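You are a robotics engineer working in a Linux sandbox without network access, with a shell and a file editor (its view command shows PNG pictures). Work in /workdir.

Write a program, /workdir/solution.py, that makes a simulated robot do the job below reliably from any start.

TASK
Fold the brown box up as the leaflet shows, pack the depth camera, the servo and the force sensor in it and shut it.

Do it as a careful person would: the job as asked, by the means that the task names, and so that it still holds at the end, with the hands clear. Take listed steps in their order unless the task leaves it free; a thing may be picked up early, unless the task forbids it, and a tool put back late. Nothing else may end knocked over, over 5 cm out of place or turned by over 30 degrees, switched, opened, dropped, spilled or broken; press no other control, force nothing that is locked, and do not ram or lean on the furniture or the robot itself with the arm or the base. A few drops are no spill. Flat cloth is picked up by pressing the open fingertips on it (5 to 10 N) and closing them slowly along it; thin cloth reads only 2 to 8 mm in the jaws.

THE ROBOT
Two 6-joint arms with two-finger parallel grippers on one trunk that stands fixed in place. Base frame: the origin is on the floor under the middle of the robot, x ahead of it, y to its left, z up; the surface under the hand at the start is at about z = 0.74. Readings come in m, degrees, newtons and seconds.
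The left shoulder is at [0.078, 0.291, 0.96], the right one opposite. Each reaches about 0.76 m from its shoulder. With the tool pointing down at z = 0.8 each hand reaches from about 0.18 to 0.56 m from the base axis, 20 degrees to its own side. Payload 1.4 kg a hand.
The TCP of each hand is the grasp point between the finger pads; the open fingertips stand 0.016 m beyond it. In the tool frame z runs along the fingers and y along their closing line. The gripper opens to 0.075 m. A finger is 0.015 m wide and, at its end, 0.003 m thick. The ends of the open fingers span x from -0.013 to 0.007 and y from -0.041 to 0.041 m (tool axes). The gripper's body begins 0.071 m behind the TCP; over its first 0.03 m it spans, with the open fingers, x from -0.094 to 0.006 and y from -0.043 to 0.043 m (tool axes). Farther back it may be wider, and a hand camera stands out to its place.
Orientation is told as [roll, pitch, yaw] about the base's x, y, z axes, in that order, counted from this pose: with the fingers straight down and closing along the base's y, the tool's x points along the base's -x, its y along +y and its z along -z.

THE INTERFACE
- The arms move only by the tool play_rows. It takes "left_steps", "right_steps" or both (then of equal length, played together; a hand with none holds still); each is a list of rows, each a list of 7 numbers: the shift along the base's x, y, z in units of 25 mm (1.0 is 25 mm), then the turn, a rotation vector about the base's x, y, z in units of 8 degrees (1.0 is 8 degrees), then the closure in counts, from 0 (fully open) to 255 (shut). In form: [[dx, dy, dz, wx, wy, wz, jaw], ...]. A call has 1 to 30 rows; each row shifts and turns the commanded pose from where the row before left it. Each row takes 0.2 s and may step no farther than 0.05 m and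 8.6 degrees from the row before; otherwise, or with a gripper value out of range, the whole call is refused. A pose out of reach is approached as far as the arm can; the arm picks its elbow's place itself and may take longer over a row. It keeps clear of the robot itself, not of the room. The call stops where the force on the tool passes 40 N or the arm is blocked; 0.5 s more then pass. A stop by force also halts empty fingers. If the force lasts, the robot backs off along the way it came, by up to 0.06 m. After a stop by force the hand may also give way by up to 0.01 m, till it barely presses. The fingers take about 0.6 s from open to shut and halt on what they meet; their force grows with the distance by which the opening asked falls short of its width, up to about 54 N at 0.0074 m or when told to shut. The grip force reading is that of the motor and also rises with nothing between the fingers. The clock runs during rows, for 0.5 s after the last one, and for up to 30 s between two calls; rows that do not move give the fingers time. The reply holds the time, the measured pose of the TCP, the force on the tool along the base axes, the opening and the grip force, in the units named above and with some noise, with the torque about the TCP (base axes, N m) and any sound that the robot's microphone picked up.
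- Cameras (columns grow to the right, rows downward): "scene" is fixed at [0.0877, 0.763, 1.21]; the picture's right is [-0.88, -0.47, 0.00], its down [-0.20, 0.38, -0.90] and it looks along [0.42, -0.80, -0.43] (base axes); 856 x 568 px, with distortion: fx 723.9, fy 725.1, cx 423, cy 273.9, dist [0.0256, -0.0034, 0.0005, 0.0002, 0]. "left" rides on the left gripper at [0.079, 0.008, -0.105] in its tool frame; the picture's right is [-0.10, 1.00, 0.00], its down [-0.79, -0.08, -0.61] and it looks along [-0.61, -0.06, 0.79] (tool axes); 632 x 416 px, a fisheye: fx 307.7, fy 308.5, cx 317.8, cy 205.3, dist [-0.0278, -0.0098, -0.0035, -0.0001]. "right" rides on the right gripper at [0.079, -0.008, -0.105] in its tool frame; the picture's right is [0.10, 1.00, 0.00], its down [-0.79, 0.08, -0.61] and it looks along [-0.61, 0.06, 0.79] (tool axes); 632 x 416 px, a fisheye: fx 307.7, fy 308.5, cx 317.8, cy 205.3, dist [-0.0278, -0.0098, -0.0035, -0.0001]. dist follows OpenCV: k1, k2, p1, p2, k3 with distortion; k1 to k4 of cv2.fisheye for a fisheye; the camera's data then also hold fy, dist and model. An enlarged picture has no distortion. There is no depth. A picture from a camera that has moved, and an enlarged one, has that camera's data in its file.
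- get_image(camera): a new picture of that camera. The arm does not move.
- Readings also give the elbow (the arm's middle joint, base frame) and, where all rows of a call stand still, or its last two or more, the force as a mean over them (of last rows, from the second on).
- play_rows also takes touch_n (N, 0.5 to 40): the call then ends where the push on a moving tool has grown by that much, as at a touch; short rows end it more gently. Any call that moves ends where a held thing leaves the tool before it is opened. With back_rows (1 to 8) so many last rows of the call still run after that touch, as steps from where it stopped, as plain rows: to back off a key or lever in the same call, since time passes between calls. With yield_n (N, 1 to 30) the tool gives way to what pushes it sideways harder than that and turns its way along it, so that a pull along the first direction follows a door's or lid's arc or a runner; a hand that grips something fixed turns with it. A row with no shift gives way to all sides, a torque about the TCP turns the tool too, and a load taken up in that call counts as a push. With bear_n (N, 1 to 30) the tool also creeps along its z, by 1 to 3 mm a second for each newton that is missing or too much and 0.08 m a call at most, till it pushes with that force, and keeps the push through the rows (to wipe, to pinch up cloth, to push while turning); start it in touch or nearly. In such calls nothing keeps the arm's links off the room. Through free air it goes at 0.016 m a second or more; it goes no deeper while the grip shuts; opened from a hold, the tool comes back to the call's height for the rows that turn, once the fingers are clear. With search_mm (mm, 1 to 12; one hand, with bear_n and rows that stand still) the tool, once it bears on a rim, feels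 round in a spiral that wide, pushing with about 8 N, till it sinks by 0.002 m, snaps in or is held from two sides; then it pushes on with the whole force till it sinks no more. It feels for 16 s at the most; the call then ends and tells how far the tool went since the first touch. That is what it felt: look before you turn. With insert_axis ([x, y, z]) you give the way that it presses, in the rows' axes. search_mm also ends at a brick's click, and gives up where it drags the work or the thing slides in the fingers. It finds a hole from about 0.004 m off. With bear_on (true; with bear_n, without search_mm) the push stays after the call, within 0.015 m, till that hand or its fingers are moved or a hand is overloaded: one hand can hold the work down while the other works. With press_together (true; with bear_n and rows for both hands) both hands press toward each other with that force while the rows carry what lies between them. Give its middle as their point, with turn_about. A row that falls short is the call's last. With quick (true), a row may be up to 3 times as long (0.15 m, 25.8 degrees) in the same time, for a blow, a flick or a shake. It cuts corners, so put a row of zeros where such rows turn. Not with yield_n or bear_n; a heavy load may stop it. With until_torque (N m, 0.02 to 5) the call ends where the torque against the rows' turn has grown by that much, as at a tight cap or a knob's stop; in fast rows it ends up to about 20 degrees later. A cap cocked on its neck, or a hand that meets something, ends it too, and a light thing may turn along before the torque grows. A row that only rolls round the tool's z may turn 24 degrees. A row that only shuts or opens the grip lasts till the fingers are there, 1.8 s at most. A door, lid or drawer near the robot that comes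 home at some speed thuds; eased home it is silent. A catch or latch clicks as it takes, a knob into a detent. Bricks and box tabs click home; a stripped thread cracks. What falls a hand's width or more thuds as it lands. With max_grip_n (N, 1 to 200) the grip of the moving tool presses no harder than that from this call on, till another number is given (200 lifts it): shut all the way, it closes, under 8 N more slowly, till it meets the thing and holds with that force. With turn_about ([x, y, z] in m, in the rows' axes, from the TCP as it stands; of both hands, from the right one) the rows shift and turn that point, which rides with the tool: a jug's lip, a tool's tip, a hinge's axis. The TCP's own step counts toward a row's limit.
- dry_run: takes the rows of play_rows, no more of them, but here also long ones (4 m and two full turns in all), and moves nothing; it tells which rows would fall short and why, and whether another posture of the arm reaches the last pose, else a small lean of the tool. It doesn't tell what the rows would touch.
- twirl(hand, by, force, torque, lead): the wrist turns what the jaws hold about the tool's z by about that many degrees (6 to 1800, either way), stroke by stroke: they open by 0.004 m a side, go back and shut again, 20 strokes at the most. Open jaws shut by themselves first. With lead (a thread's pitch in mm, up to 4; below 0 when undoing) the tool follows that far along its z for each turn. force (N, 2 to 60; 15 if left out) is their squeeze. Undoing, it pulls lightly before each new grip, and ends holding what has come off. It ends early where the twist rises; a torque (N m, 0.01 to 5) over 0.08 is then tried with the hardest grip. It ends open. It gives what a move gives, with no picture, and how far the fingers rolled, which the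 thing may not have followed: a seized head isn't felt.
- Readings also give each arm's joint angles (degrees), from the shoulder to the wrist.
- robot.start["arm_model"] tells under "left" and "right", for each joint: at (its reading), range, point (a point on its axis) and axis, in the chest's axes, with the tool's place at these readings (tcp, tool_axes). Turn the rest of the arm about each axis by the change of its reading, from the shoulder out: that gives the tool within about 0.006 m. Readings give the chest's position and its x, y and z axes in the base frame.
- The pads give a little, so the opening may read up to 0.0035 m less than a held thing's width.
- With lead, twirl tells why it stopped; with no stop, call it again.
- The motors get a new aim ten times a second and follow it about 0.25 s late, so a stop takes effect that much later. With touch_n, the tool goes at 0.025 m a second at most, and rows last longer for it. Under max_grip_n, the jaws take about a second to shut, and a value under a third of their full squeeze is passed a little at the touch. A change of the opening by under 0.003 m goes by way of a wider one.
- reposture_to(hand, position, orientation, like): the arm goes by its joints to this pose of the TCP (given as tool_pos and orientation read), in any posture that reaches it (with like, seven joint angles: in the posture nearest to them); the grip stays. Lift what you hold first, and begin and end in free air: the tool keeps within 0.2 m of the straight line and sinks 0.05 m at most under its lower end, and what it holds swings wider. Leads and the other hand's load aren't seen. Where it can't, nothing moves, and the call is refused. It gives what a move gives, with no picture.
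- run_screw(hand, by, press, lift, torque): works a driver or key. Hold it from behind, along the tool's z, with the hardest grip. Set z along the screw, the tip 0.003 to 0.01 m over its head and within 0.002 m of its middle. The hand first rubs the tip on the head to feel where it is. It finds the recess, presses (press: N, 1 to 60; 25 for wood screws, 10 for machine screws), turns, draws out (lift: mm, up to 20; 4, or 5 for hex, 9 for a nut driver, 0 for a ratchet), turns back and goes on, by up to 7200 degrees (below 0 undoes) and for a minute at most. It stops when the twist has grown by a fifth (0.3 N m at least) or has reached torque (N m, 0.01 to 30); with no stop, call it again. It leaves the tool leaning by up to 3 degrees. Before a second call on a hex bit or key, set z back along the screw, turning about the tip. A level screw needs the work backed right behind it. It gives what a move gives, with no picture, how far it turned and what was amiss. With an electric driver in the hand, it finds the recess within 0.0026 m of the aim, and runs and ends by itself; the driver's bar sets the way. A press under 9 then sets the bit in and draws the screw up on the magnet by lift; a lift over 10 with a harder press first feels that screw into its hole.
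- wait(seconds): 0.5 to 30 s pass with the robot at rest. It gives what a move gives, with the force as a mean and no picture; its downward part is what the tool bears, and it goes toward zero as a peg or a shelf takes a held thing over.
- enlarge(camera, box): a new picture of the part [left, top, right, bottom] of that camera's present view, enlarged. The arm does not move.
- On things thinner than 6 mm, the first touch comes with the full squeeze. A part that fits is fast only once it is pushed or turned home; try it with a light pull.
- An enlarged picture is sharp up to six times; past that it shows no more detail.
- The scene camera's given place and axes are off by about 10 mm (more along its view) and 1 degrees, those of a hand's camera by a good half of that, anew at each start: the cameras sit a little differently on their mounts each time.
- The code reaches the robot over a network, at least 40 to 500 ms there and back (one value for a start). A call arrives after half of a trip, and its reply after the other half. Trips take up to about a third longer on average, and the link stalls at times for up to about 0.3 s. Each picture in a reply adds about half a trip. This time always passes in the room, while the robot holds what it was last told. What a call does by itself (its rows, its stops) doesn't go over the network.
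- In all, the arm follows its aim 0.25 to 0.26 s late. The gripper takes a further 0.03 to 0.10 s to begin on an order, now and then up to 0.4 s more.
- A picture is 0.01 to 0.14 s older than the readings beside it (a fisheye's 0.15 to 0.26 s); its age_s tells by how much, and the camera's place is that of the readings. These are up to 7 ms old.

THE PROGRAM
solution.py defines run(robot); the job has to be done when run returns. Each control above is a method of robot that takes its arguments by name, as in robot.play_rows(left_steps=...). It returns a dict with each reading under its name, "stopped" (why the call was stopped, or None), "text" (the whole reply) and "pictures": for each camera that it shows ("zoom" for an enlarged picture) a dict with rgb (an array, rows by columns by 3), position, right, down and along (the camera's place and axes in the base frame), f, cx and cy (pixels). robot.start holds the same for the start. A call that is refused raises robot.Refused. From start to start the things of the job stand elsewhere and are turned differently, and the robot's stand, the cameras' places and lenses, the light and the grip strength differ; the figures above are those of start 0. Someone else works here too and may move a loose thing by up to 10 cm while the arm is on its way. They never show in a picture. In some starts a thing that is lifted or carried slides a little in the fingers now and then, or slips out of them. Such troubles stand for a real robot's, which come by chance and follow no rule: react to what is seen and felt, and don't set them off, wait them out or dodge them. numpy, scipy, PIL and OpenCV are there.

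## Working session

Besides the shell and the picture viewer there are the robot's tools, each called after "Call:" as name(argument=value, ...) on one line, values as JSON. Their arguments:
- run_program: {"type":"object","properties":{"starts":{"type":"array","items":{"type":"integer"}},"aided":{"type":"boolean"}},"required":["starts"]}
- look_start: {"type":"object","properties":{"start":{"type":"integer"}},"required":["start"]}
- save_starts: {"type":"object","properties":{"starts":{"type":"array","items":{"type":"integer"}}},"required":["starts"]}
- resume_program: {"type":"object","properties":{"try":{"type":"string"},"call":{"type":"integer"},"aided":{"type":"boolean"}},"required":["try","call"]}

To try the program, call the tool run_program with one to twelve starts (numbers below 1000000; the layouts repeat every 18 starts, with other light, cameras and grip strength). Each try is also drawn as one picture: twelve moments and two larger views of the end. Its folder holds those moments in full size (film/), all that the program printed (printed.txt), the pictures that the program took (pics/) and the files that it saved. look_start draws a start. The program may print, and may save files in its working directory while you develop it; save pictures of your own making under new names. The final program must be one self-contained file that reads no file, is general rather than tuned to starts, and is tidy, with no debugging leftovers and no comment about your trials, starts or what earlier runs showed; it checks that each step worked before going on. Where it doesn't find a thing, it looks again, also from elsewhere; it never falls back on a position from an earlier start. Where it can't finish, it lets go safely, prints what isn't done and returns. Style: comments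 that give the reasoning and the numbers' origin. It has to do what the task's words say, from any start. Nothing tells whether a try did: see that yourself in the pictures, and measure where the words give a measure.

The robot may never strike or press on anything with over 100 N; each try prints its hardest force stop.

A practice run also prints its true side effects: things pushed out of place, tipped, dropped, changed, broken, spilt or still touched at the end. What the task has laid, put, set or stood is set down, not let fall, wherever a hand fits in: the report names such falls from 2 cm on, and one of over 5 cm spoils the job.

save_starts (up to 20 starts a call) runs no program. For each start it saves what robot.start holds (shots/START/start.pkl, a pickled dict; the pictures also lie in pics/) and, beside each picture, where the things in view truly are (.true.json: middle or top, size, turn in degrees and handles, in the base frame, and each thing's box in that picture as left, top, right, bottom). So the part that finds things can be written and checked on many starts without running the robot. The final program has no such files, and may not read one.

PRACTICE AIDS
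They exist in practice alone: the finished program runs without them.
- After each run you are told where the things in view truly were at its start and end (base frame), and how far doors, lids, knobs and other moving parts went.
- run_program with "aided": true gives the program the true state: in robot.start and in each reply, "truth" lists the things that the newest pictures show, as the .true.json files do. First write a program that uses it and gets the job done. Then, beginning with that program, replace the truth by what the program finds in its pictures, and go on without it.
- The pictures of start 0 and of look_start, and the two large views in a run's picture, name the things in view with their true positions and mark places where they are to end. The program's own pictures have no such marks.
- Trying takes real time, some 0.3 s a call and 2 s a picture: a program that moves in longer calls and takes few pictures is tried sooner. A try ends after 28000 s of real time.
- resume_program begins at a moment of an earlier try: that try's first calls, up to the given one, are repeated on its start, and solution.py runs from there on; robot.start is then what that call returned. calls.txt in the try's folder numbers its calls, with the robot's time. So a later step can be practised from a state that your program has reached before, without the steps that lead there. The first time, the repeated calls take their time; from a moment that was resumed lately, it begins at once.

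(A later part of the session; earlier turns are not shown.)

```bash
cd /workdir && awk '($1>=296 && $1<=312)||($1>=318 && $1<=410)' runs/075_start156/log.txt | grep -v "tour\|thing" | cut -c1-170; awk '$2>=345 && $2<=362' runs/075_start156/calls.txt | cut -c1-420; sed -n 100,195p src/e_arm.py
```

```text
 300    . bite l [105 -43 17] [-0 -0 21] g 31.9 28 s+=66
 306 TEXT stopped in row 3 (left hand): the force on the tool passed its limit at 52 N (the readings are from after the stop); the commanded pose is now the measured one 
 306   resync left take [23.7 4.6 -77] 44
 306   resync left play [0 0 0] 0
 306    . leave l [105 -40 20] [3 -2 2] g 39.3 0 s+=34
 309    . leave l [126 -47 73] [2 -1 -0] g 74.9 0 s+=29
 309   use look_across left [30 25] [1.5 46.5 49.2] 0s
 310    . travel l [154 -49 70] [4 -2 -1] g 74.9 0 
 311   use look_across left [-90 0] [0.3 32.6 54.3] 0s
 319    . travel l [116 -48 29] [3 -3 -2] g 53 0 
 320   look 38 L 186/196 [434 55 182] [-5 3 1] 
 322    . settle l [113 -46 33] [1 1 -2] g 53 0 
 324    . settle l [113 -44 35] [1 -0 -3] g 53 0 
 326    . bear l [115 -48 5] [0 -0 2] g 53 0 
 327    . bear l [115 -46 2] [1 1 3] g 53 0 
 328    . bear l [115 -47 1] [-1 0 10] g 52.8 0 
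 329    . bear l [118 -46 1] [2 0 14] g 52.8 0 
 330    . bear l [119 -47 -0] [1 -1 17] g 52.8 1 
 331    . bear l [119 -47 -1] [0 0 22] g 52.8 0 
 334    . bite l [118 -46 -1] [1 0 21] g 44 3 
 336    . bite l [114 -46 2] [-0 -1 23] g 37.9 20 s+=36
 337    . bite l [112 -47 4] [-2 -0 21] g 37.5 19 s+=42
 339    . bite l [110 -47 6] [-3 -1 22] g 36.9 20 s+=48
 340    . bite l [109 -47 7] [-3 -0 21] g 37 18 s+=54
 342    . bite l [107 -47 9] [-2 0 22] g 36.2 19 s+=60
 344    . bite l [106 -47 10] [4 -3 20] g 35.8 18 s+=66
 346    . bite l [103 -47 13] [0 -2 20] g 32.7 19 s+=74
 347    . bite l [100 -46 15] [-2 0 19] g 28.2 18 s+=83
 353    . bite l [91 -46 3] [0 0 17] g 2.9 19 s+=131
 358 TEXT stopped in row 3 (left hand): the force on the tool passed its limit at 72 N (the readings are from after the stop); the commanded pose is now the measured one 
 358   resync left take [157.6 -60.3 -72.8] 34.9
 358   resync left play [0 0 0] 0
 358    . leave l [-29 31 13] [-17 -2 10] g 8.6 0 ba=1
 360 TEXT stopped in row 3 (left hand): the force on the tool passed its limit at 40 N (the readings are from after the stop); the commanded pose is now the measured one 
 360   resync left take [155 -73.1 -83.4] 42.8
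 360   resync left play [0 0 0] 0
 360    . leave l [-26 46 3] [17 -2 -3] g 74.8 0 s+=76
 360   use look_across left [0 25] [9.6 19.7 4] 0s
 364 TEXT stopped in row 13 (left hand): the arm was blocked; the commanded pose is now the measured one []
 364   resync left take [9.3 2.3 83] 11.2
 364   resync left play [0 0 0] 0
 364    . travel l [-37 45 91] [-5 1 -3] g 74.8 0 
 366   resync left travel [0.2 -0.2 0.1] 0.1
 369    . travel l [-62 57 39] [2 -0 1] g 74.8 0 
 370   resync left travel [32.6 -8.8 31.7] 7
 373    . travel l [-61 57 38] [1 0 2] g 74.8 0 
 374   resync left travel [32.5 -8.7 31.2] 7.1
 374 TROUBLE bite Trouble('the left arm was held up on its way') [look_across travel]
 374 RECOVER
 377    . leave l [-61 57 37] [1 -1 1] g 74.8 0 
 383 TEXT stopped in row 24 (left hand): the arm was blocked; the commanded pose is now the measured one []
 383   resync left take [275.1 86.6 -102.2] 11.7
 383   resync left play [0 0 0] 0
 383    . travel l [-106 -448 119] [-2 -1 -1] g 74.8 0 
 384   resync left travel [0 -0.1 -0.1] 0
 389 TEXT stopped in row 16 (left hand): the arm was blocked; the commanded pose is now the measured one []
 389   resync left take [4.3 -1.3 -1.4] 1.6
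 389   resync left play [0 0 0] 0
 389    . travel l [169 -369 222] [-2 -1 -2] g 74.8 0 
 390   resync left travel [-0.1 0.1 -0.6] 0.2
 391    . travel l [172 -369 223] [-3 -2 -2] g 74.8 0 
218 346.1 s play_rows
219 347.7 s play_rows
220 351.4 s wait
221 353.0 s play_rows
222 357.7 s wait
223 358.9 s play_rows
224 360.6 s play_rows
            p, R = self.chain.forward(q)[:2]
            shift, spin = p - self.told_p, np.degrees(rotvec(R @ self.told_R.T))
            count = int(max(norm(shift) / (step * MM), norm(spin) / swing)) + 1
            for k in range(1, count + 1):
                now = self.told_gap + (gap - self.told_gap) * k / count
                rows.append([*shift / count / 0.025, *spin / count / 8, np.clip(255 * (1 - now / OPEN), 0, 255)])
            self.told_p, self.told_R, self.told_q, self.told_gap = p, R, q, gap
        return np.array(rows).tolist()


class Rig:
    """Both arms and their cameras."""

    def __init__(self, robot, start):
        self.robot, self.clicks, self.still = robot, 0, True
        self.struck = False            # whether the last rows were stopped by a force
        self.shy = 0                   # mm more to keep from the trunk, if the robot balks at a way
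        names = ('left', 'right')
        self.tracker = Tracker([Chain(start['arm_model'][n], start['chest position']) for n in names], [])
        self.arms = [Arm(name, eye, self.tracker) for eye, name in enumerate(names)]
        self.take(start)
        for arm in self.arms:
            arm.resync()
            arm.told_gap = OPEN
            picture = start['pictures'][arm.name]
            axes = Rotation.from_matrix(np.transpose([picture[k] for k in ('right', 'down', 'along')]))
            self.tracker.mounts.append((arm.read_R.T @ (picture['position'] - arm.read_p),
                                        arm.read_R.T @ axes.as_matrix()))

    def take(self, reply):
        for arm in self.arms:
            arm.read(reply)
            if f'({arm.name} hand)' in (reply.get('stopped') or ''):      # a hand at rest can be stopped too
                arm.resync()
        self.clicks += reply.get('text', '').count('click')
        return reply

    def wait(self, seconds):
        self.take(self.robot.wait(seconds=seconds))
        self.still = True

    def rest(self):
        """The arm creeps on for a second after its last row, and a picture is 0.2 s old."""
        if not self.still:
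            self.wait(0.5)

    def play(self, ways, step=40, swing=8, **options):
        """Plays ways of joint angles for one or both arms. False if it was cut short."""
        rows = {arm: arm.rows(way, step, swing) for arm, way in ways.items()}
        count, self.still = max(map(len, rows.values())), False
        for own in rows.values():
            own += [[0] * 6 + own[-1][6:]] * (count - len(own))
        for first in range(0, count, 30):
            steps = {arm.name + '_steps': own[first:first + 30] for arm, own in rows.items()}
            reply = self.take(self.robot.play_rows(**steps, **options))
            self.struck = 'force' in (reply['stopped'] or '')
            if reply['stopped'] or 'out of reach' in reply['text']:
                for arm in ways:
                    arm.resync()
                self.shy = min(self.shy + 4 * ("robot's body" in reply['text']), 12)
                return False
        return True

    def way(self, arm, aims):
        way, q = [], arm.q
        for aim in aims:
            q = arm.joints(aim, q)
            if arm.chain.margin(q) < -5:
                raise OutOfReach(f'the {arm.name} arm cannot reach its place')
            way.append((q + arm.strain(q, aim) + arm.lead, aim.gap))
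        return way

    def move(self, arm, *aims, **options):
        return self.play({arm: self.way(arm, aims)}, **options)

    def leave(self, arm, *aims):
        """Takes a hand away from the work, leaning if need be. If that is stopped, it goes on, or it would drag the box."""
        for _ in range(2):
            postures = [loose_joints(arm, aim, arm.q) for aim in aims]
            if self.play({arm: [(q + arm.strain(q, aim), aim.gap) for q, aim in zip(postures, aims)]}, step=10):
                break
            aims = [aim for aim in aims[:-1] if aim.at[2] > arm.tip()[2] - 0.03 and not aim.force.any()] + [aims[-1]]

    def settle(self, arm, aim, within=1.5):
        """Makes up for the joints' friction and for a light load. A full correction would overshoot."""
        q = loose_joints(arm, aim, arm.q)
        strain = arm.strain(q, aim)
        for _ in range(3):
            self.rest()
            arm.lead = arm.lead + 0.7 * (arm.told_q - strain - arm.q - arm.lead)
            if norm(arm.pose()[0] - aim.p) < within * MM:
                break
            self.play({arm: [(q + strain + arm.lead, aim.gap)]})

    def jaws(self, arm, gap, **options):
        self.play({arm: [(arm.told_q, gap)]}, **options)
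```

```bash
cd /workdir && sed -n 40,124p src/f_plan.py; grep -h "use carry" runs/075_start150/log.txt runs/074_start132/log.txt runs/073_start114/log.txt runs/075_start157/log.txt; grep -h "thing.*force" runs/075_start150/log.txt | head -2;  awk '$1>=1874 && $1<=1880' runs/075_start150/log.txt
```

```text
def arm_balls(arm, q):
    """Balls (middles, radii) that hold a hand, its camera and its forearm."""
    p, R, _, joints = arm.chain.forward(q)
    hand = np.array([(0, 8, 10), (-15, 35, 39), (-44, 90, 56), (-44, 150, 60), (88, 148, 22)]) * MM
    middles = [p + R @ [x, 0, TIP - back] for x, back, _ in hand] + [joints[4]]
    middles += [joints[3] + (joints[2] - joints[3]) * part for part in (0, 0.3, 0.6, 1)]
    return np.array(middles), np.r_[hand[:, 2], 0.058, 0.072, 0.05, 0.06, 0.06]


def apart(balls, others):
    return (norm(balls[0][:, None] - others[0]) - balls[1][:, None] - others[1]).min(initial=1) / MM


def off_trunk(p, R):
    """By how much (mm) the wrist and the camera keep out of the space that the robot guards round its trunk."""
    wrist, camera = p + R @ [-0.044, 0, -0.169], p + R @ [0.088, 0, -0.132]
    return min(wrist[0] - np.interp(wrist[2], [0.96, 1], [0.25, 0.19]), camera[0] - 0.16) / MM


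def box_points(shape, skip):
    """Points along the panels' edges, and all over the lid, which a finger could reach between its edges."""
    use = ~np.isin(EDGE_PANEL, [PANELS[name].index for name in skip if name in PANELS])
    edges = np.einsum('nij,nj->ni', shape.R[EDGE_PANEL[use]], EDGE_AT[use]) + shape.t[EDGE_PANEL[use]]
    return edges if 'lid' in skip else np.vstack([edges, shape.point('lid', FACES['lid'])])


def thing_points(name, place):
    """Points round the top of a thing that lies at place (x, y, yaw)."""
    long, wide = THINGS[name][0]
    rim = ring(long) if long == wide else np.clip(ring(60), [-long * MM, -wide * MM], [long * MM, wide * MM])
    return np.c_[rim, np.full(len(rim), 0.02)] @ rot(Z * place[2]).T + [*place[:2], TABLE]


class Crease:
    """Axes at a panel's crease, fixed to its parent: out from the crease, along it, and up."""

    def __init__(self, shape, name):
        panel = PANELS[name]
        R, t = shape.R[panel.parent.index], shape.t[panel.parent.index]
        self.at, self.out, self.up = R @ panel.at + t, R @ panel.out, R[:, 2]
        self.axis = R @ panel.axis
        self.angle, self.length = shape.angle[panel.index], panel.length

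    def point(self, out, up, along=0.0):
        return self.at + (out * self.out + up * self.up + along * self.axis) * MM


def sind(degrees):
    return np.sin(np.radians(degrees))


def cosd(degrees):
    return np.cos(np.radians(degrees))


def loose_joints(arm, aim, near=None):
    """Joint angles for a pose in passing: where it is out of reach, the hand leans toward the arm's foot."""
    tip = aim.p + aim.R[:, 2] * TIP
    about = unit(cross(Z, arm.chain.point[0] - tip))
    for lean in range(0, 70, 5):
        R = turn(about, lean) @ aim.R
        eased = Aim(tip - R[:, 2] * TIP, R, aim.gap)
        q = arm.joints(eased, home_joints(arm, eased) if near is None or near[2] < 0.6 else near)
        if q is not None and q[2] > 0.6 and q[3] < arm.chain.range[3, 1] - 0.04:
            return np.clip(q, *(arm.chain.range + [0.03, -0.03]).T)
    raise OutOfReach(f'the {arm.name} arm cannot reach its place')


def joint_line(stops, gap):
    """A way straight through postures, in steps of 7 degrees at the most."""
    way = []
    for a, b in zip(stops, stops[1:]):
        way += [(q, gap) for q in np.linspace(a, b, int(np.abs(b - a).max() / 0.12) + 2)[1:]]
    return way


def leaning(arm, point, yaw, lean):
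    """Tool axes for a hand over point: turned by yaw from its easiest bearing, and leaning toward its arm's foot."""
    home = unit((arm.chain.point[0] - point) * [1, 1, 0])
    return turn(cross(Z, home), lean) @ turn(Z, yaw) @ facing(cross(home, Z))


NO_BALLS = np.zeros((0, 3)), np.zeros(0)


1699   use carry right [165 15 f 26] [8.3 11.9 18.3] 1s
1749   use carry right [165 15 f 26] [8.2 12.2 15] 1s
1808   use carry left [180 0 f 26] [0 18.2 11.9] 0s
1849   use carry left [0 -30 f 26] [35.1 26.4 -10.4] 12s
1902   use carry left [0 -30 f 26] [35 26.7 -10.3] 11s
1966   use carry left [0 -30 f 26] [35.1 26.7 -10.4] 13s
2031   use carry left [60 -30 f 26] [35.1 25.8 -10.4] 12s
2104   use carry left [60 -30 f 26] [35.1 25.8 -10.4] 11s
2173   use carry left [60 -30 f 26] [35.1 25.8 -10.4] 13s
2244   use carry left [60 -30 f 26] [35.1 25.8 -10.4] 11s
2316   use carry left [60 -30 f 26] [35.2 25.7 -10.4] 11s
2385   use carry left [60 -30 f 26] [35.2 25.7 -10.4] 11s
2454   use carry left [60 -30 f 26] [35.1 25.7 -10.4] 12s
2054   use carry right [165 15 f 26] [8.2 12.6 18.5] 1s
2106   use carry left [180 0 f 26] [0 18 11.9] 0s
2152   use carry left [30 -15 f 26] [26.1 17.1 -5.9] 11s
1717   use carry right [165 15 f] [9.1 10.5 17.7] 0s
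1759   use carry left [180 15 f] [2.2 26.6 16.4] 0s
1796   use carry left [180 0 f] [0 17.5 11.9] 0s
1829   use carry left [30 -15 f] [13.4 15.6 2.6] 6s
  37   use carry left [0 0 f 26] [0 32.1 47.5] 0s
  77   use carry left [0 -15 f 26] [2.2 19.6 33.1] 2s
2006   use carry right [0 0 f 26] [10.4 3.1 6.6] 1s
2055   use carry left [0 0 f 26] [0 27.7 12.7] 0s
2099   use carry left [0 0 f 26] [0.1 15.2 9.9] 1s
  36   thing 16 force sensor 0.70 [208 144 0] [0 -1 21]
1012   thing 86 force sensor 0.70 [204 144 0] [-4 -1 21]
1874 TEXT stopped in row 7 (left hand): the force on the tool changed by as much as was asked; the commanded pose now lies on the row's line, as far along as the tool got []
1874   resync left take [17.2 5.8 27.4] 1.1
1874   resync left play [0 0 0] 0
1874    . carry l [204 -71 32] [-3 2 2] g 75.1 0 
1875    . carry l [182 -62 57] [0 -1 -1] g 75.1 0 
1875 TROUBLE pack Trouble('the fingers met something on their way to the force sensor') [carry]
1875 RECOVER
1878    . leave l [180 -62 133] [1 -0 -2] g 75.1 0 
```

```bash
cd /workdir && awk '($1>=200 && $1<=520)' runs/075_start156/log.txt | grep "use bite\|look \|BITE\|DRAG" | cut -c1-150; awk '($1>=278 && $1<=301)' runs/075_start156/log.txt | cut -c1-120; sed -n 36,72p src/e_arm.py; grep -n "def solve" -A22 src/a_geom.py; grep -n "def ease" -A8 src/a_geom.py; sed -n 18,42p dev.py | cut -c1-330; ls runs/075_start156 | grep -v view | tr '\n' ' ' | cut -c1-600
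```

```text
 215   look 31 L 222/235,165/172 [421 56 178] [-6 3 0]  s+=-1/0
 215 BITE [side 1] 151
 215   use bite left [-1 0 0 38] [6.6 9.3 26.2] 0s
 219   look 32 L 161/178 [422 56 178] [-5 3 0] 
 263   look 34 L 213/223,153/160 [422 54 178] [-7 2 1]  s+=16/16
 263 BITE [side 1] 151
 263   use bite left [-1 10 45 44] [6.8 10.5 24.1] 1s
 269   look 35 L 170/180 [424 55 178] [-5 3 1] 
 315   look 37 L 254/264,212/217 [433 54 181] [-6 2 0]  s+=28/29 fe+=0/0 be+=-0/0
 315 BITE [side 1] 151
 315   use bite left [-1 10 45 44] [7.1 10.1 24.1] 1s
 320   look 38 L 186/196 [434 55 182] [-5 3 1] 
 412   look 39 L 307/326,242/247,239/242,198/203,155/162,83/83,272/279,245/247 [567 -16 186] [-5 2 0]  s+=75/76
 412 DRAG
 437   look 47 L 238/268 [570 -16 186] [-2 2 0] 
 464   look 48 L 244/275 [429 71 179] [0 -0 0] 
 464   look 49 R 279/310 [429 71 178] [0 0 0] 
 464 BITE [side 1] 151
 464   use bite left [-1 0 0 29] [0 15.3 32.1] 0s
 475   look 50 L 159/167 [429 72 178] [0 1 0] 
 518   look 52 L 215/252,135/135 [425 70 179] [0 0 1]  s+=82/83 fe+=-1/-0 be+=-0/-0
 518 BITE [side -1] 151
 518   use bite left [-1 0 -45 50] [1.1 11.6 17.1] 0s
 278    . bear l [118 -43 1] [3 -3 11] g 57.5 1 
 278    . bear l [119 -43 0] [1 0 18] g 57.4 1 
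 279    . bear l [120 -44 -0] [2 -0 20] g 57.4 0 
 282    . bite l [119 -43 -0] [1 1 20] g 47.7 10 
 284    . bite l [117 -43 2] [-1 0 24] g 42.3 20 s+=22
 285    . bite l [115 -44 4] [-3 0 21] g 41.7 19 s+=28
 287    . bite l [114 -44 6] [-3 0 23] g 41 19 s+=34
 289    . bite l [112 -44 9] [-1 1 22] g 39.6 21 s+=40
 291    . bite l [110 -45 10] [-3 -1 20] g 39.6 22 s+=45
 292    . bite l [108 -44 11] [-3 2 20] g 39.6 20 s+=51
 294    . bite l [107 -44 13] [-4 -1 19] g 39.5 20 s+=56
 295    . bite l [105 -44 14] [-3 -0 17] g 39.3 19 s+=61
 300    . bite l [105 -43 17] [-0 -0 21] g 31.9 28 s+=66
    """Puts at point the middle between the fingertips, or the pad's end that lies toward finger."""
    side = 0 if finger is None else np.sign(R[:, 1] @ finger)
    return Aim(point - R @ [0, side * gap / 2 * MM, TIP], R, gap, force, point, torque)


class Arm:
    STIFFNESS = np.array([300, 380, 380, 15, 11, 11])     # of the joints, N m per radian

    def __init__(self, name, eye, tracker):
        self.name, self.eye, self.tracker, self.chain = name, eye, tracker, tracker.chains[eye]
        self.side = 1 - 2 * eye
        self.lead = np.zeros(6)        # by which the command must lead the joints in free air
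        self.boost = 0                 # N by which it must be told to press harder than is wanted
        self.pressing, self.spots = False, None     # whether it bears on the box, and where it pins it

    def read(self, reply):
        name = self.name
        self.read_p = np.array(reply[name + '_tool_pos'])
        self.read_R = Rotation.from_euler('xyz', reply[name + '_orientation'], degrees=True).as_matrix() @ DOWN
        joints = np.radians(reply[name + '_joint angles'])[Chain.JOINTS]
        q = self.chain.solve(self.read_p, self.read_R, joints)
        self.q = joints if q is None else q
        self.force = np.array(reply.get(name + '_mean force', reply[name + '_contact_force']))
        self.torque = np.array(reply[name + '_ft_torque'])
        self.gap, self.grip = reply[name + '_finger_gap'] / MM, reply[name + '_finger_force']

    def resync(self):
        """After a stop the robot goes on from where the hand is."""
        self.told_p, self.told_R, self.told_q = self.read_p, self.read_R, self.q

    def pose(self, q=None):
        return self.chain.true(self.q if q is None else q, self.tracker.errors(self.eye))[:2]

    def tip(self, finger=None):
        p, R = self.pose()
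        side = 0 if finger is None else np.sign(R[:, 1] @ finger)
        return p + R @ [0, side * self.gap / 2 * MM, TIP]
159:    def solve(self, p, R, q, err=None):
160-        """Joint angles near q for a pose: a read one, or with err a true one. None if there are none."""
161-        weight = np.array([1, 1, 1, 0.2, 0.2, 0.2])
162-        for _ in range(40):
163-            p1, R1, axes, points = self.forward(q) if err is None else self.true(q, err)
164-            miss = np.r_[p - p1, cv2.Rodrigues(R @ R1.T)[0][:, 0]] * weight
165-            if np.abs(miss).max() < 2e-5:
166-                return q
167-            J = np.hstack([cross(axes, p1 - points), axes]).T * weight[:, None]
168-            step = np.linalg.solve(J.T @ J + 1e-5 * np.eye(6), J.T @ miss)
169-            q = q + step * min(1, 0.4 / np.abs(step).max())
170-        return None
171-
172-    def margin(self, q):
173-        """Degrees left to the nearest joint limit."""
174-        if q is None:
175-            return -90.0
176-        return np.degrees(min((q - self.range[:, 0]).min(), (self.range[:, 1] - q).min()))
177-
178-    def ease(self, q):
179-        """The same, but a nearly straight elbow counts as a limit too: there the arm neither
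180-        follows its command nor reckons its force well."""
181-        return self.margin(q) if q is None else min(self.margin(q), (np.degrees(q[2]) - 35) / 2)
178:    def ease(self, q):
179-        """The same, but a nearly straight elbow counts as a limit too: there the arm neither
180-        follows its command nor reckons its force well."""
181-        return self.margin(q) if q is None else min(self.margin(q), (np.degrees(q[2]) - 35) / 2)
def true_angles(): return ' '.join('%s=%.0f'%(tag(n),TRUTH[k]['now']) for k,n in NAMES.items() if k in TRUTH and abs(TRUTH[k]['now']-TRUTH[k].get('was',0))>1.5)
@wrap(Rig,'take')
def _(old,self,reply):
    for t in TRUTH.values(): t['old']=1; t['was']=t.get('now')
    for t in reply.get('truth',[]):
        k=t['name'].replace('brown box ',''); TRUTH[k]=dict(t,old=0,was=TRUTH.get(k,{}).get('now',0))
    if 'clock' not in reply: return reply
    DEV['clock']=reply['clock']; DEV['reply']=reply
    extra=[l[:200] for l in reply.get('text','').split('\n') if l and not l.startswith(('left_','right_','clock','chest','stops so far','stopped in','left joints allow','right joints allow','picture'))]
    if reply.get('stopped') or (extra and not reply.get('pictures')): log('TEXT',reply.get('stopped'),extra)
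    return old(self,reply)
@wrap(Rig,'play')
def _(old,self,ways,*a,**k):
    r=old(self,ways,*a,**k); f=sys._getframe(2)
    while f.f_code.co_name in('move','jaws','<lambda>','_'): f=f.f_back
    log('   .',f.f_code.co_name,*[x for m in ways for x in (m.name[0],self.box.local(m.tip(),'back' if self.tracker.tipped else 'base').round(),m.force.round(),'g',m.gap,round(m.grip))],true_angles()); return r
@wrap(Arm,'resync')
def _(old,self):
    if hasattr(self,'told_p'): log('  resync',self,sys._getframe(2).f_code.co_name,(self.read_p-self.told_p)*1e3,np.degrees(norm(rotvec(self.read_R@self.told_R.T))))
    old(self)
@wrap(Rig,'picture')
def _(old,self,arm):
    reply=self.take(self.robot.get_image(camera=arm.name)); P=reply['pictures'][arm.name]; DEV['n']+=1; P['n']=DEV['n']; return P
@wrap(View,'__init__')
def _(old,self,*a): old(self,*a); self.args=a
calls.txt film film.png log.txt pics printed.txt solution.py state_0.pkl state_1051.pkl state_1108.pkl state_113.pkl state_1188.pkl state_1224.pkl state_1319.pkl state_1360.pkl state_1409.pkl state_144.pkl state_1463.pkl state_1511.pkl state_1563.pkl state_1611.pkl state_1664.pkl state_1715.pkl state_1745.pkl state_179.pkl state_1793.pkl state_1836.pkl state_1873.pkl state_1927.pkl state_1976.pkl state_2008.pkl state_2062.pkl state_2108.pkl state_2138.pkl state_215.pkl state_2181.pkl state_2263.pkl state_263.pkl state_315.pkl state_37.pkl state_374.pkl state_412.pkl state_464.pkl state_518.pkl
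```

```bash
cd /workdir && wc -l src/* && cat src/e_arm*
```

```text
   181 src/a_geom.py
   150 src/b_box.py
   309 src/c_track.py
   123 src/d_room.py
   218 src/e_arm.py
   136 src/f_plan.py
   281 src/g_work.py
   278 src/h_carry.py
   667 src/i_job.py
  2343 total


# ---------------------------------------------------------------- moving
class Trouble(Exception):
    """A step could not be done."""


class OutOfReach(Trouble):
    """No posture fits a plan. choice holds the arguments of the choice that failed, if one did."""

    def __init__(self, why, choice=None):
        super().__init__(why)
        self.choice = choice


class Aim:
    """A true pose of the TCP, the opening in mm, and the force that the hand is to exert at a point."""

    def __init__(self, p, R, gap, force=(0, 0, 0), at=None, torque=(0, 0, 0)):
        self.p, self.R, self.gap = np.asarray(p, float), R, gap
        self.force, self.torque = np.asarray(force, float), np.asarray(torque, float)
        self.at = self.p + R[:, 2] * TIP if at is None else at

    def moved(self, by):
        return Aim(self.p + by, self.R, self.gap, self.force, self.at + by, self.torque)

    def pushing(self, force):
        return Aim(self.p, self.R, self.gap, force, self.at, self.torque)

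    def slack(self, gap=None):
        """The same pose with no force, and with another opening if one is given."""
        return Aim(self.p, self.R, self.gap if gap is None else gap, at=self.at)


def tip_aim(point, R, gap, finger=None, force=(0, 0, 0), torque=(0, 0, 0)):
    """Puts at point the middle between the fingertips, or the pad's end that lies toward finger."""
    side = 0 if finger is None else np.sign(R[:, 1] @ finger)
    return Aim(point - R @ [0, side * gap / 2 * MM, TIP], R, gap, force, point, torque)


class Arm:
    STIFFNESS = np.array([300, 380, 380, 15, 11, 11])     # of the joints, N m per radian

    def __init__(self, name, eye, tracker):
        self.name, self.eye, self.tracker, self.chain = name, eye, tracker, tracker.chains[eye]
        self.side = 1 - 2 * eye
        self.lead = np.zeros(6)        # by which the command must lead the joints in free air
        self.boost = 0                 # N by which it must be told to press harder than is wanted
        self.pressing, self.spots = False, None     # whether it bears on the box, and where it pins it

    def read(self, reply):
        name = self.name
        self.read_p = np.array(reply[name + '_tool_pos'])
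        self.read_R = Rotation.from_euler('xyz', reply[name + '_orientation'], degrees=True).as_matrix() @ DOWN
        joints = np.radians(reply[name + '_joint angles'])[Chain.JOINTS]
        q = self.chain.solve(self.read_p, self.read_R, joints)
        self.q = joints if q is None else q
        self.force = np.array(reply.get(name + '_mean force', reply[name + '_contact_force']))
        self.torque = np.array(reply[name + '_ft_torque'])
        self.gap, self.grip = reply[name + '_finger_gap'] / MM, reply[name + '_finger_force']

    def resync(self):
        """After a stop the robot goes on from where the hand is."""
        self.told_p, self.told_R, self.told_q = self.read_p, self.read_R, self.q

    def pose(self, q=None):
        return self.chain.true(self.q if q is None else q, self.tracker.errors(self.eye))[:2]

    def tip(self, finger=None):
        p, R = self.pose()
        side = 0 if finger is None else np.sign(R[:, 1] @ finger)
        return p + R @ [0, side * self.gap / 2 * MM, TIP]

    def joints(self, aim, near=None):
        return self.chain.solve(aim.p, aim.R, self.q if near is None else near, self.tracker.errors(self.eye))

    def strain(self, q, aim):
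        """How far the command must lead the soft joints for the hand to exert the aim's force."""
        axes, points = self.chain.forward(q)[2:]
        return (axes * (cross(aim.at - points, aim.force) + aim.torque)).sum(1) / self.STIFFNESS

    def boosted(self, aim):
        """The arm's big joints press harder by boost. It acts at the wrist, which needs none."""
        more, wrist = -Z * self.boost, aim.p + aim.R @ [-0.044, 0, -0.2]
        return Aim(aim.p, aim.R, aim.gap, aim.force + more, aim.at, aim.torque + cross(wrist - aim.at, more))

    def bearing(self, aim):
        """An aim that presses down, at the height where the hand now rests."""
        return self.boosted(aim.moved(Z * (self.pose()[0] - aim.p)))

    def keep_up(self, press):
        """Corrects the boost by the force as read. That lags for the joints' friction, so it isn't trusted all the way."""
        self.boost = max(self.boost + np.clip(0.6 * (press - self.force[2]), -7, 4), -press / 2)

    def rows(self, way, step, swing):
        """Rows through a way of (joint angles, opening)."""
        rows = []
        for q, gap in way:
            q = np.clip(q, *(self.chain.range + [0.005, -0.005]).T)
            p, R = self.chain.forward(q)[:2]
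            shift, spin = p - self.told_p, np.degrees(rotvec(R @ self.told_R.T))
            count = int(max(norm(shift) / (step * MM), norm(spin) / swing)) + 1
            for k in range(1, count + 1):
                now = self.told_gap + (gap - self.told_gap) * k / count
                rows.append([*shift / count / 0.025, *spin / count / 8, np.clip(255 * (1 - now / OPEN), 0, 255)])
            self.told_p, self.told_R, self.told_q, self.told_gap = p, R, q, gap
        return np.array(rows).tolist()


class Rig:
    """Both arms and their cameras."""

    def __init__(self, robot, start):
        self.robot, self.clicks, self.still = robot, 0, True
        self.struck = False            # whether the last rows were stopped by a force
        self.shy = 0                   # mm more to keep from the trunk, if the robot balks at a way
        names = ('left', 'right')
        self.tracker = Tracker([Chain(start['arm_model'][n], start['chest position']) for n in names], [])
        self.arms = [Arm(name, eye, self.tracker) for eye, name in enumerate(names)]
        self.take(start)
        for arm in self.arms:
            arm.resync()
            arm.told_gap = OPEN
            picture = start['pictures'][arm.name]
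            axes = Rotation.from_matrix(np.transpose([picture[k] for k in ('right', 'down', 'along')]))
            self.tracker.mounts.append((arm.read_R.T @ (picture['position'] - arm.read_p),
                                        arm.read_R.T @ axes.as_matrix()))

    def take(self, reply):
        for arm in self.arms:
            arm.read(reply)
            if f'({arm.name} hand)' in (reply.get('stopped') or ''):      # a hand at rest can be stopped too
                arm.resync()
        self.clicks += reply.get('text', '').count('click')
        return reply

    def wait(self, seconds):
        self.take(self.robot.wait(seconds=seconds))
        self.still = True

    def rest(self):
        """The arm creeps on for a second after its last row, and a picture is 0.2 s old."""
        if not self.still:
            self.wait(0.5)

    def play(self, ways, step=40, swing=8, **options):
        """Plays ways of joint angles for one or both arms. False if it was cut short."""
        rows = {arm: arm.rows(way, step, swing) for arm, way in ways.items()}
        count, self.still = max(map(len, rows.values())), False
        for own in rows.values():
            own += [[0] * 6 + own[-1][6:]] * (count - len(own))
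        for first in range(0, count, 30):
            steps = {arm.name + '_steps': own[first:first + 30] for arm, own in rows.items()}
            reply = self.take(self.robot.play_rows(**steps, **options))
            self.struck = 'force' in (reply['stopped'] or '')
            if reply['stopped'] or 'out of reach' in reply['text']:
                for arm in ways:
                    arm.resync()
                self.shy = min(self.shy + 4 * ("robot's body" in reply['text']), 12)
                return False
        return True

    def way(self, arm, aims):
        way, q = [], arm.q
        for aim in aims:
            q = arm.joints(aim, q)
            if arm.chain.margin(q) < -5:
                raise OutOfReach(f'the {arm.name} arm cannot reach its place')
            way.append((q + arm.strain(q, aim) + arm.lead, aim.gap))
        return way

    def move(self, arm, *aims, **options):
        return self.play({arm: self.way(arm, aims)}, **options)

    def leave(self, arm, *aims):
        """Takes a hand away from the work, leaning if need be. If that is stopped, it goes on, or it would drag the box."""
        for _ in range(2):
            postures = [loose_joints(arm, aim, arm.q) for aim in aims]
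            if self.play({arm: [(q + arm.strain(q, aim), aim.gap) for q, aim in zip(postures, aims)]}, step=10):
                break
            aims = [aim for aim in aims[:-1] if aim.at[2] > arm.tip()[2] - 0.03 and not aim.force.any()] + [aims[-1]]

    def settle(self, arm, aim, within=1.5):
        """Makes up for the joints' friction and for a light load. A full correction would overshoot."""
        q = loose_joints(arm, aim, arm.q)
        strain = arm.strain(q, aim)
        for _ in range(3):
            self.rest()
            arm.lead = arm.lead + 0.7 * (arm.told_q - strain - arm.q - arm.lead)
            if norm(arm.pose()[0] - aim.p) < within * MM:
                break
            self.play({arm: [(q + strain + arm.lead, aim.gap)]})

    def jaws(self, arm, gap, **options):
        self.play({arm: [(arm.told_q, gap)]}, **options)

    def bear(self, arm, aim):
        """Presses down with the aim's force on whatever the fingertips meet there. Slack in the
        joints makes the height uncertain, so it is taken from the readings, as is the force.
        The fingertips must have met it before the force is put on, or they would slide off their place."""
        press, arm.boost, height = -aim.force[2], 0, np.inf
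        for depth in (2, 5, 8, 11):
            self.move(arm, aim.slack().moved(-Z * depth * MM), step=12)
            sunk, height = height - arm.pose()[0][2], arm.pose()[0][2]
            if arm.force[2] > 5 or (sunk < 1.5 * MM and depth > 5):
                break
        for _ in range(4):
            height = arm.pose()[0][2]
            self.move(arm, arm.bearing(aim), step=8)
            if height - arm.pose()[0][2] < 2 * MM:
                arm.keep_up(press)
            if arm.force[2] > 0.85 * press:
                break
        if arm.force[2] < 0.3 * press:
            raise OutOfReach(f'the {arm.name} hand does not come to bear on the box')

    def picture(self, arm):
        return self.robot.get_image(camera=arm.name)['pictures'][arm.name]
```

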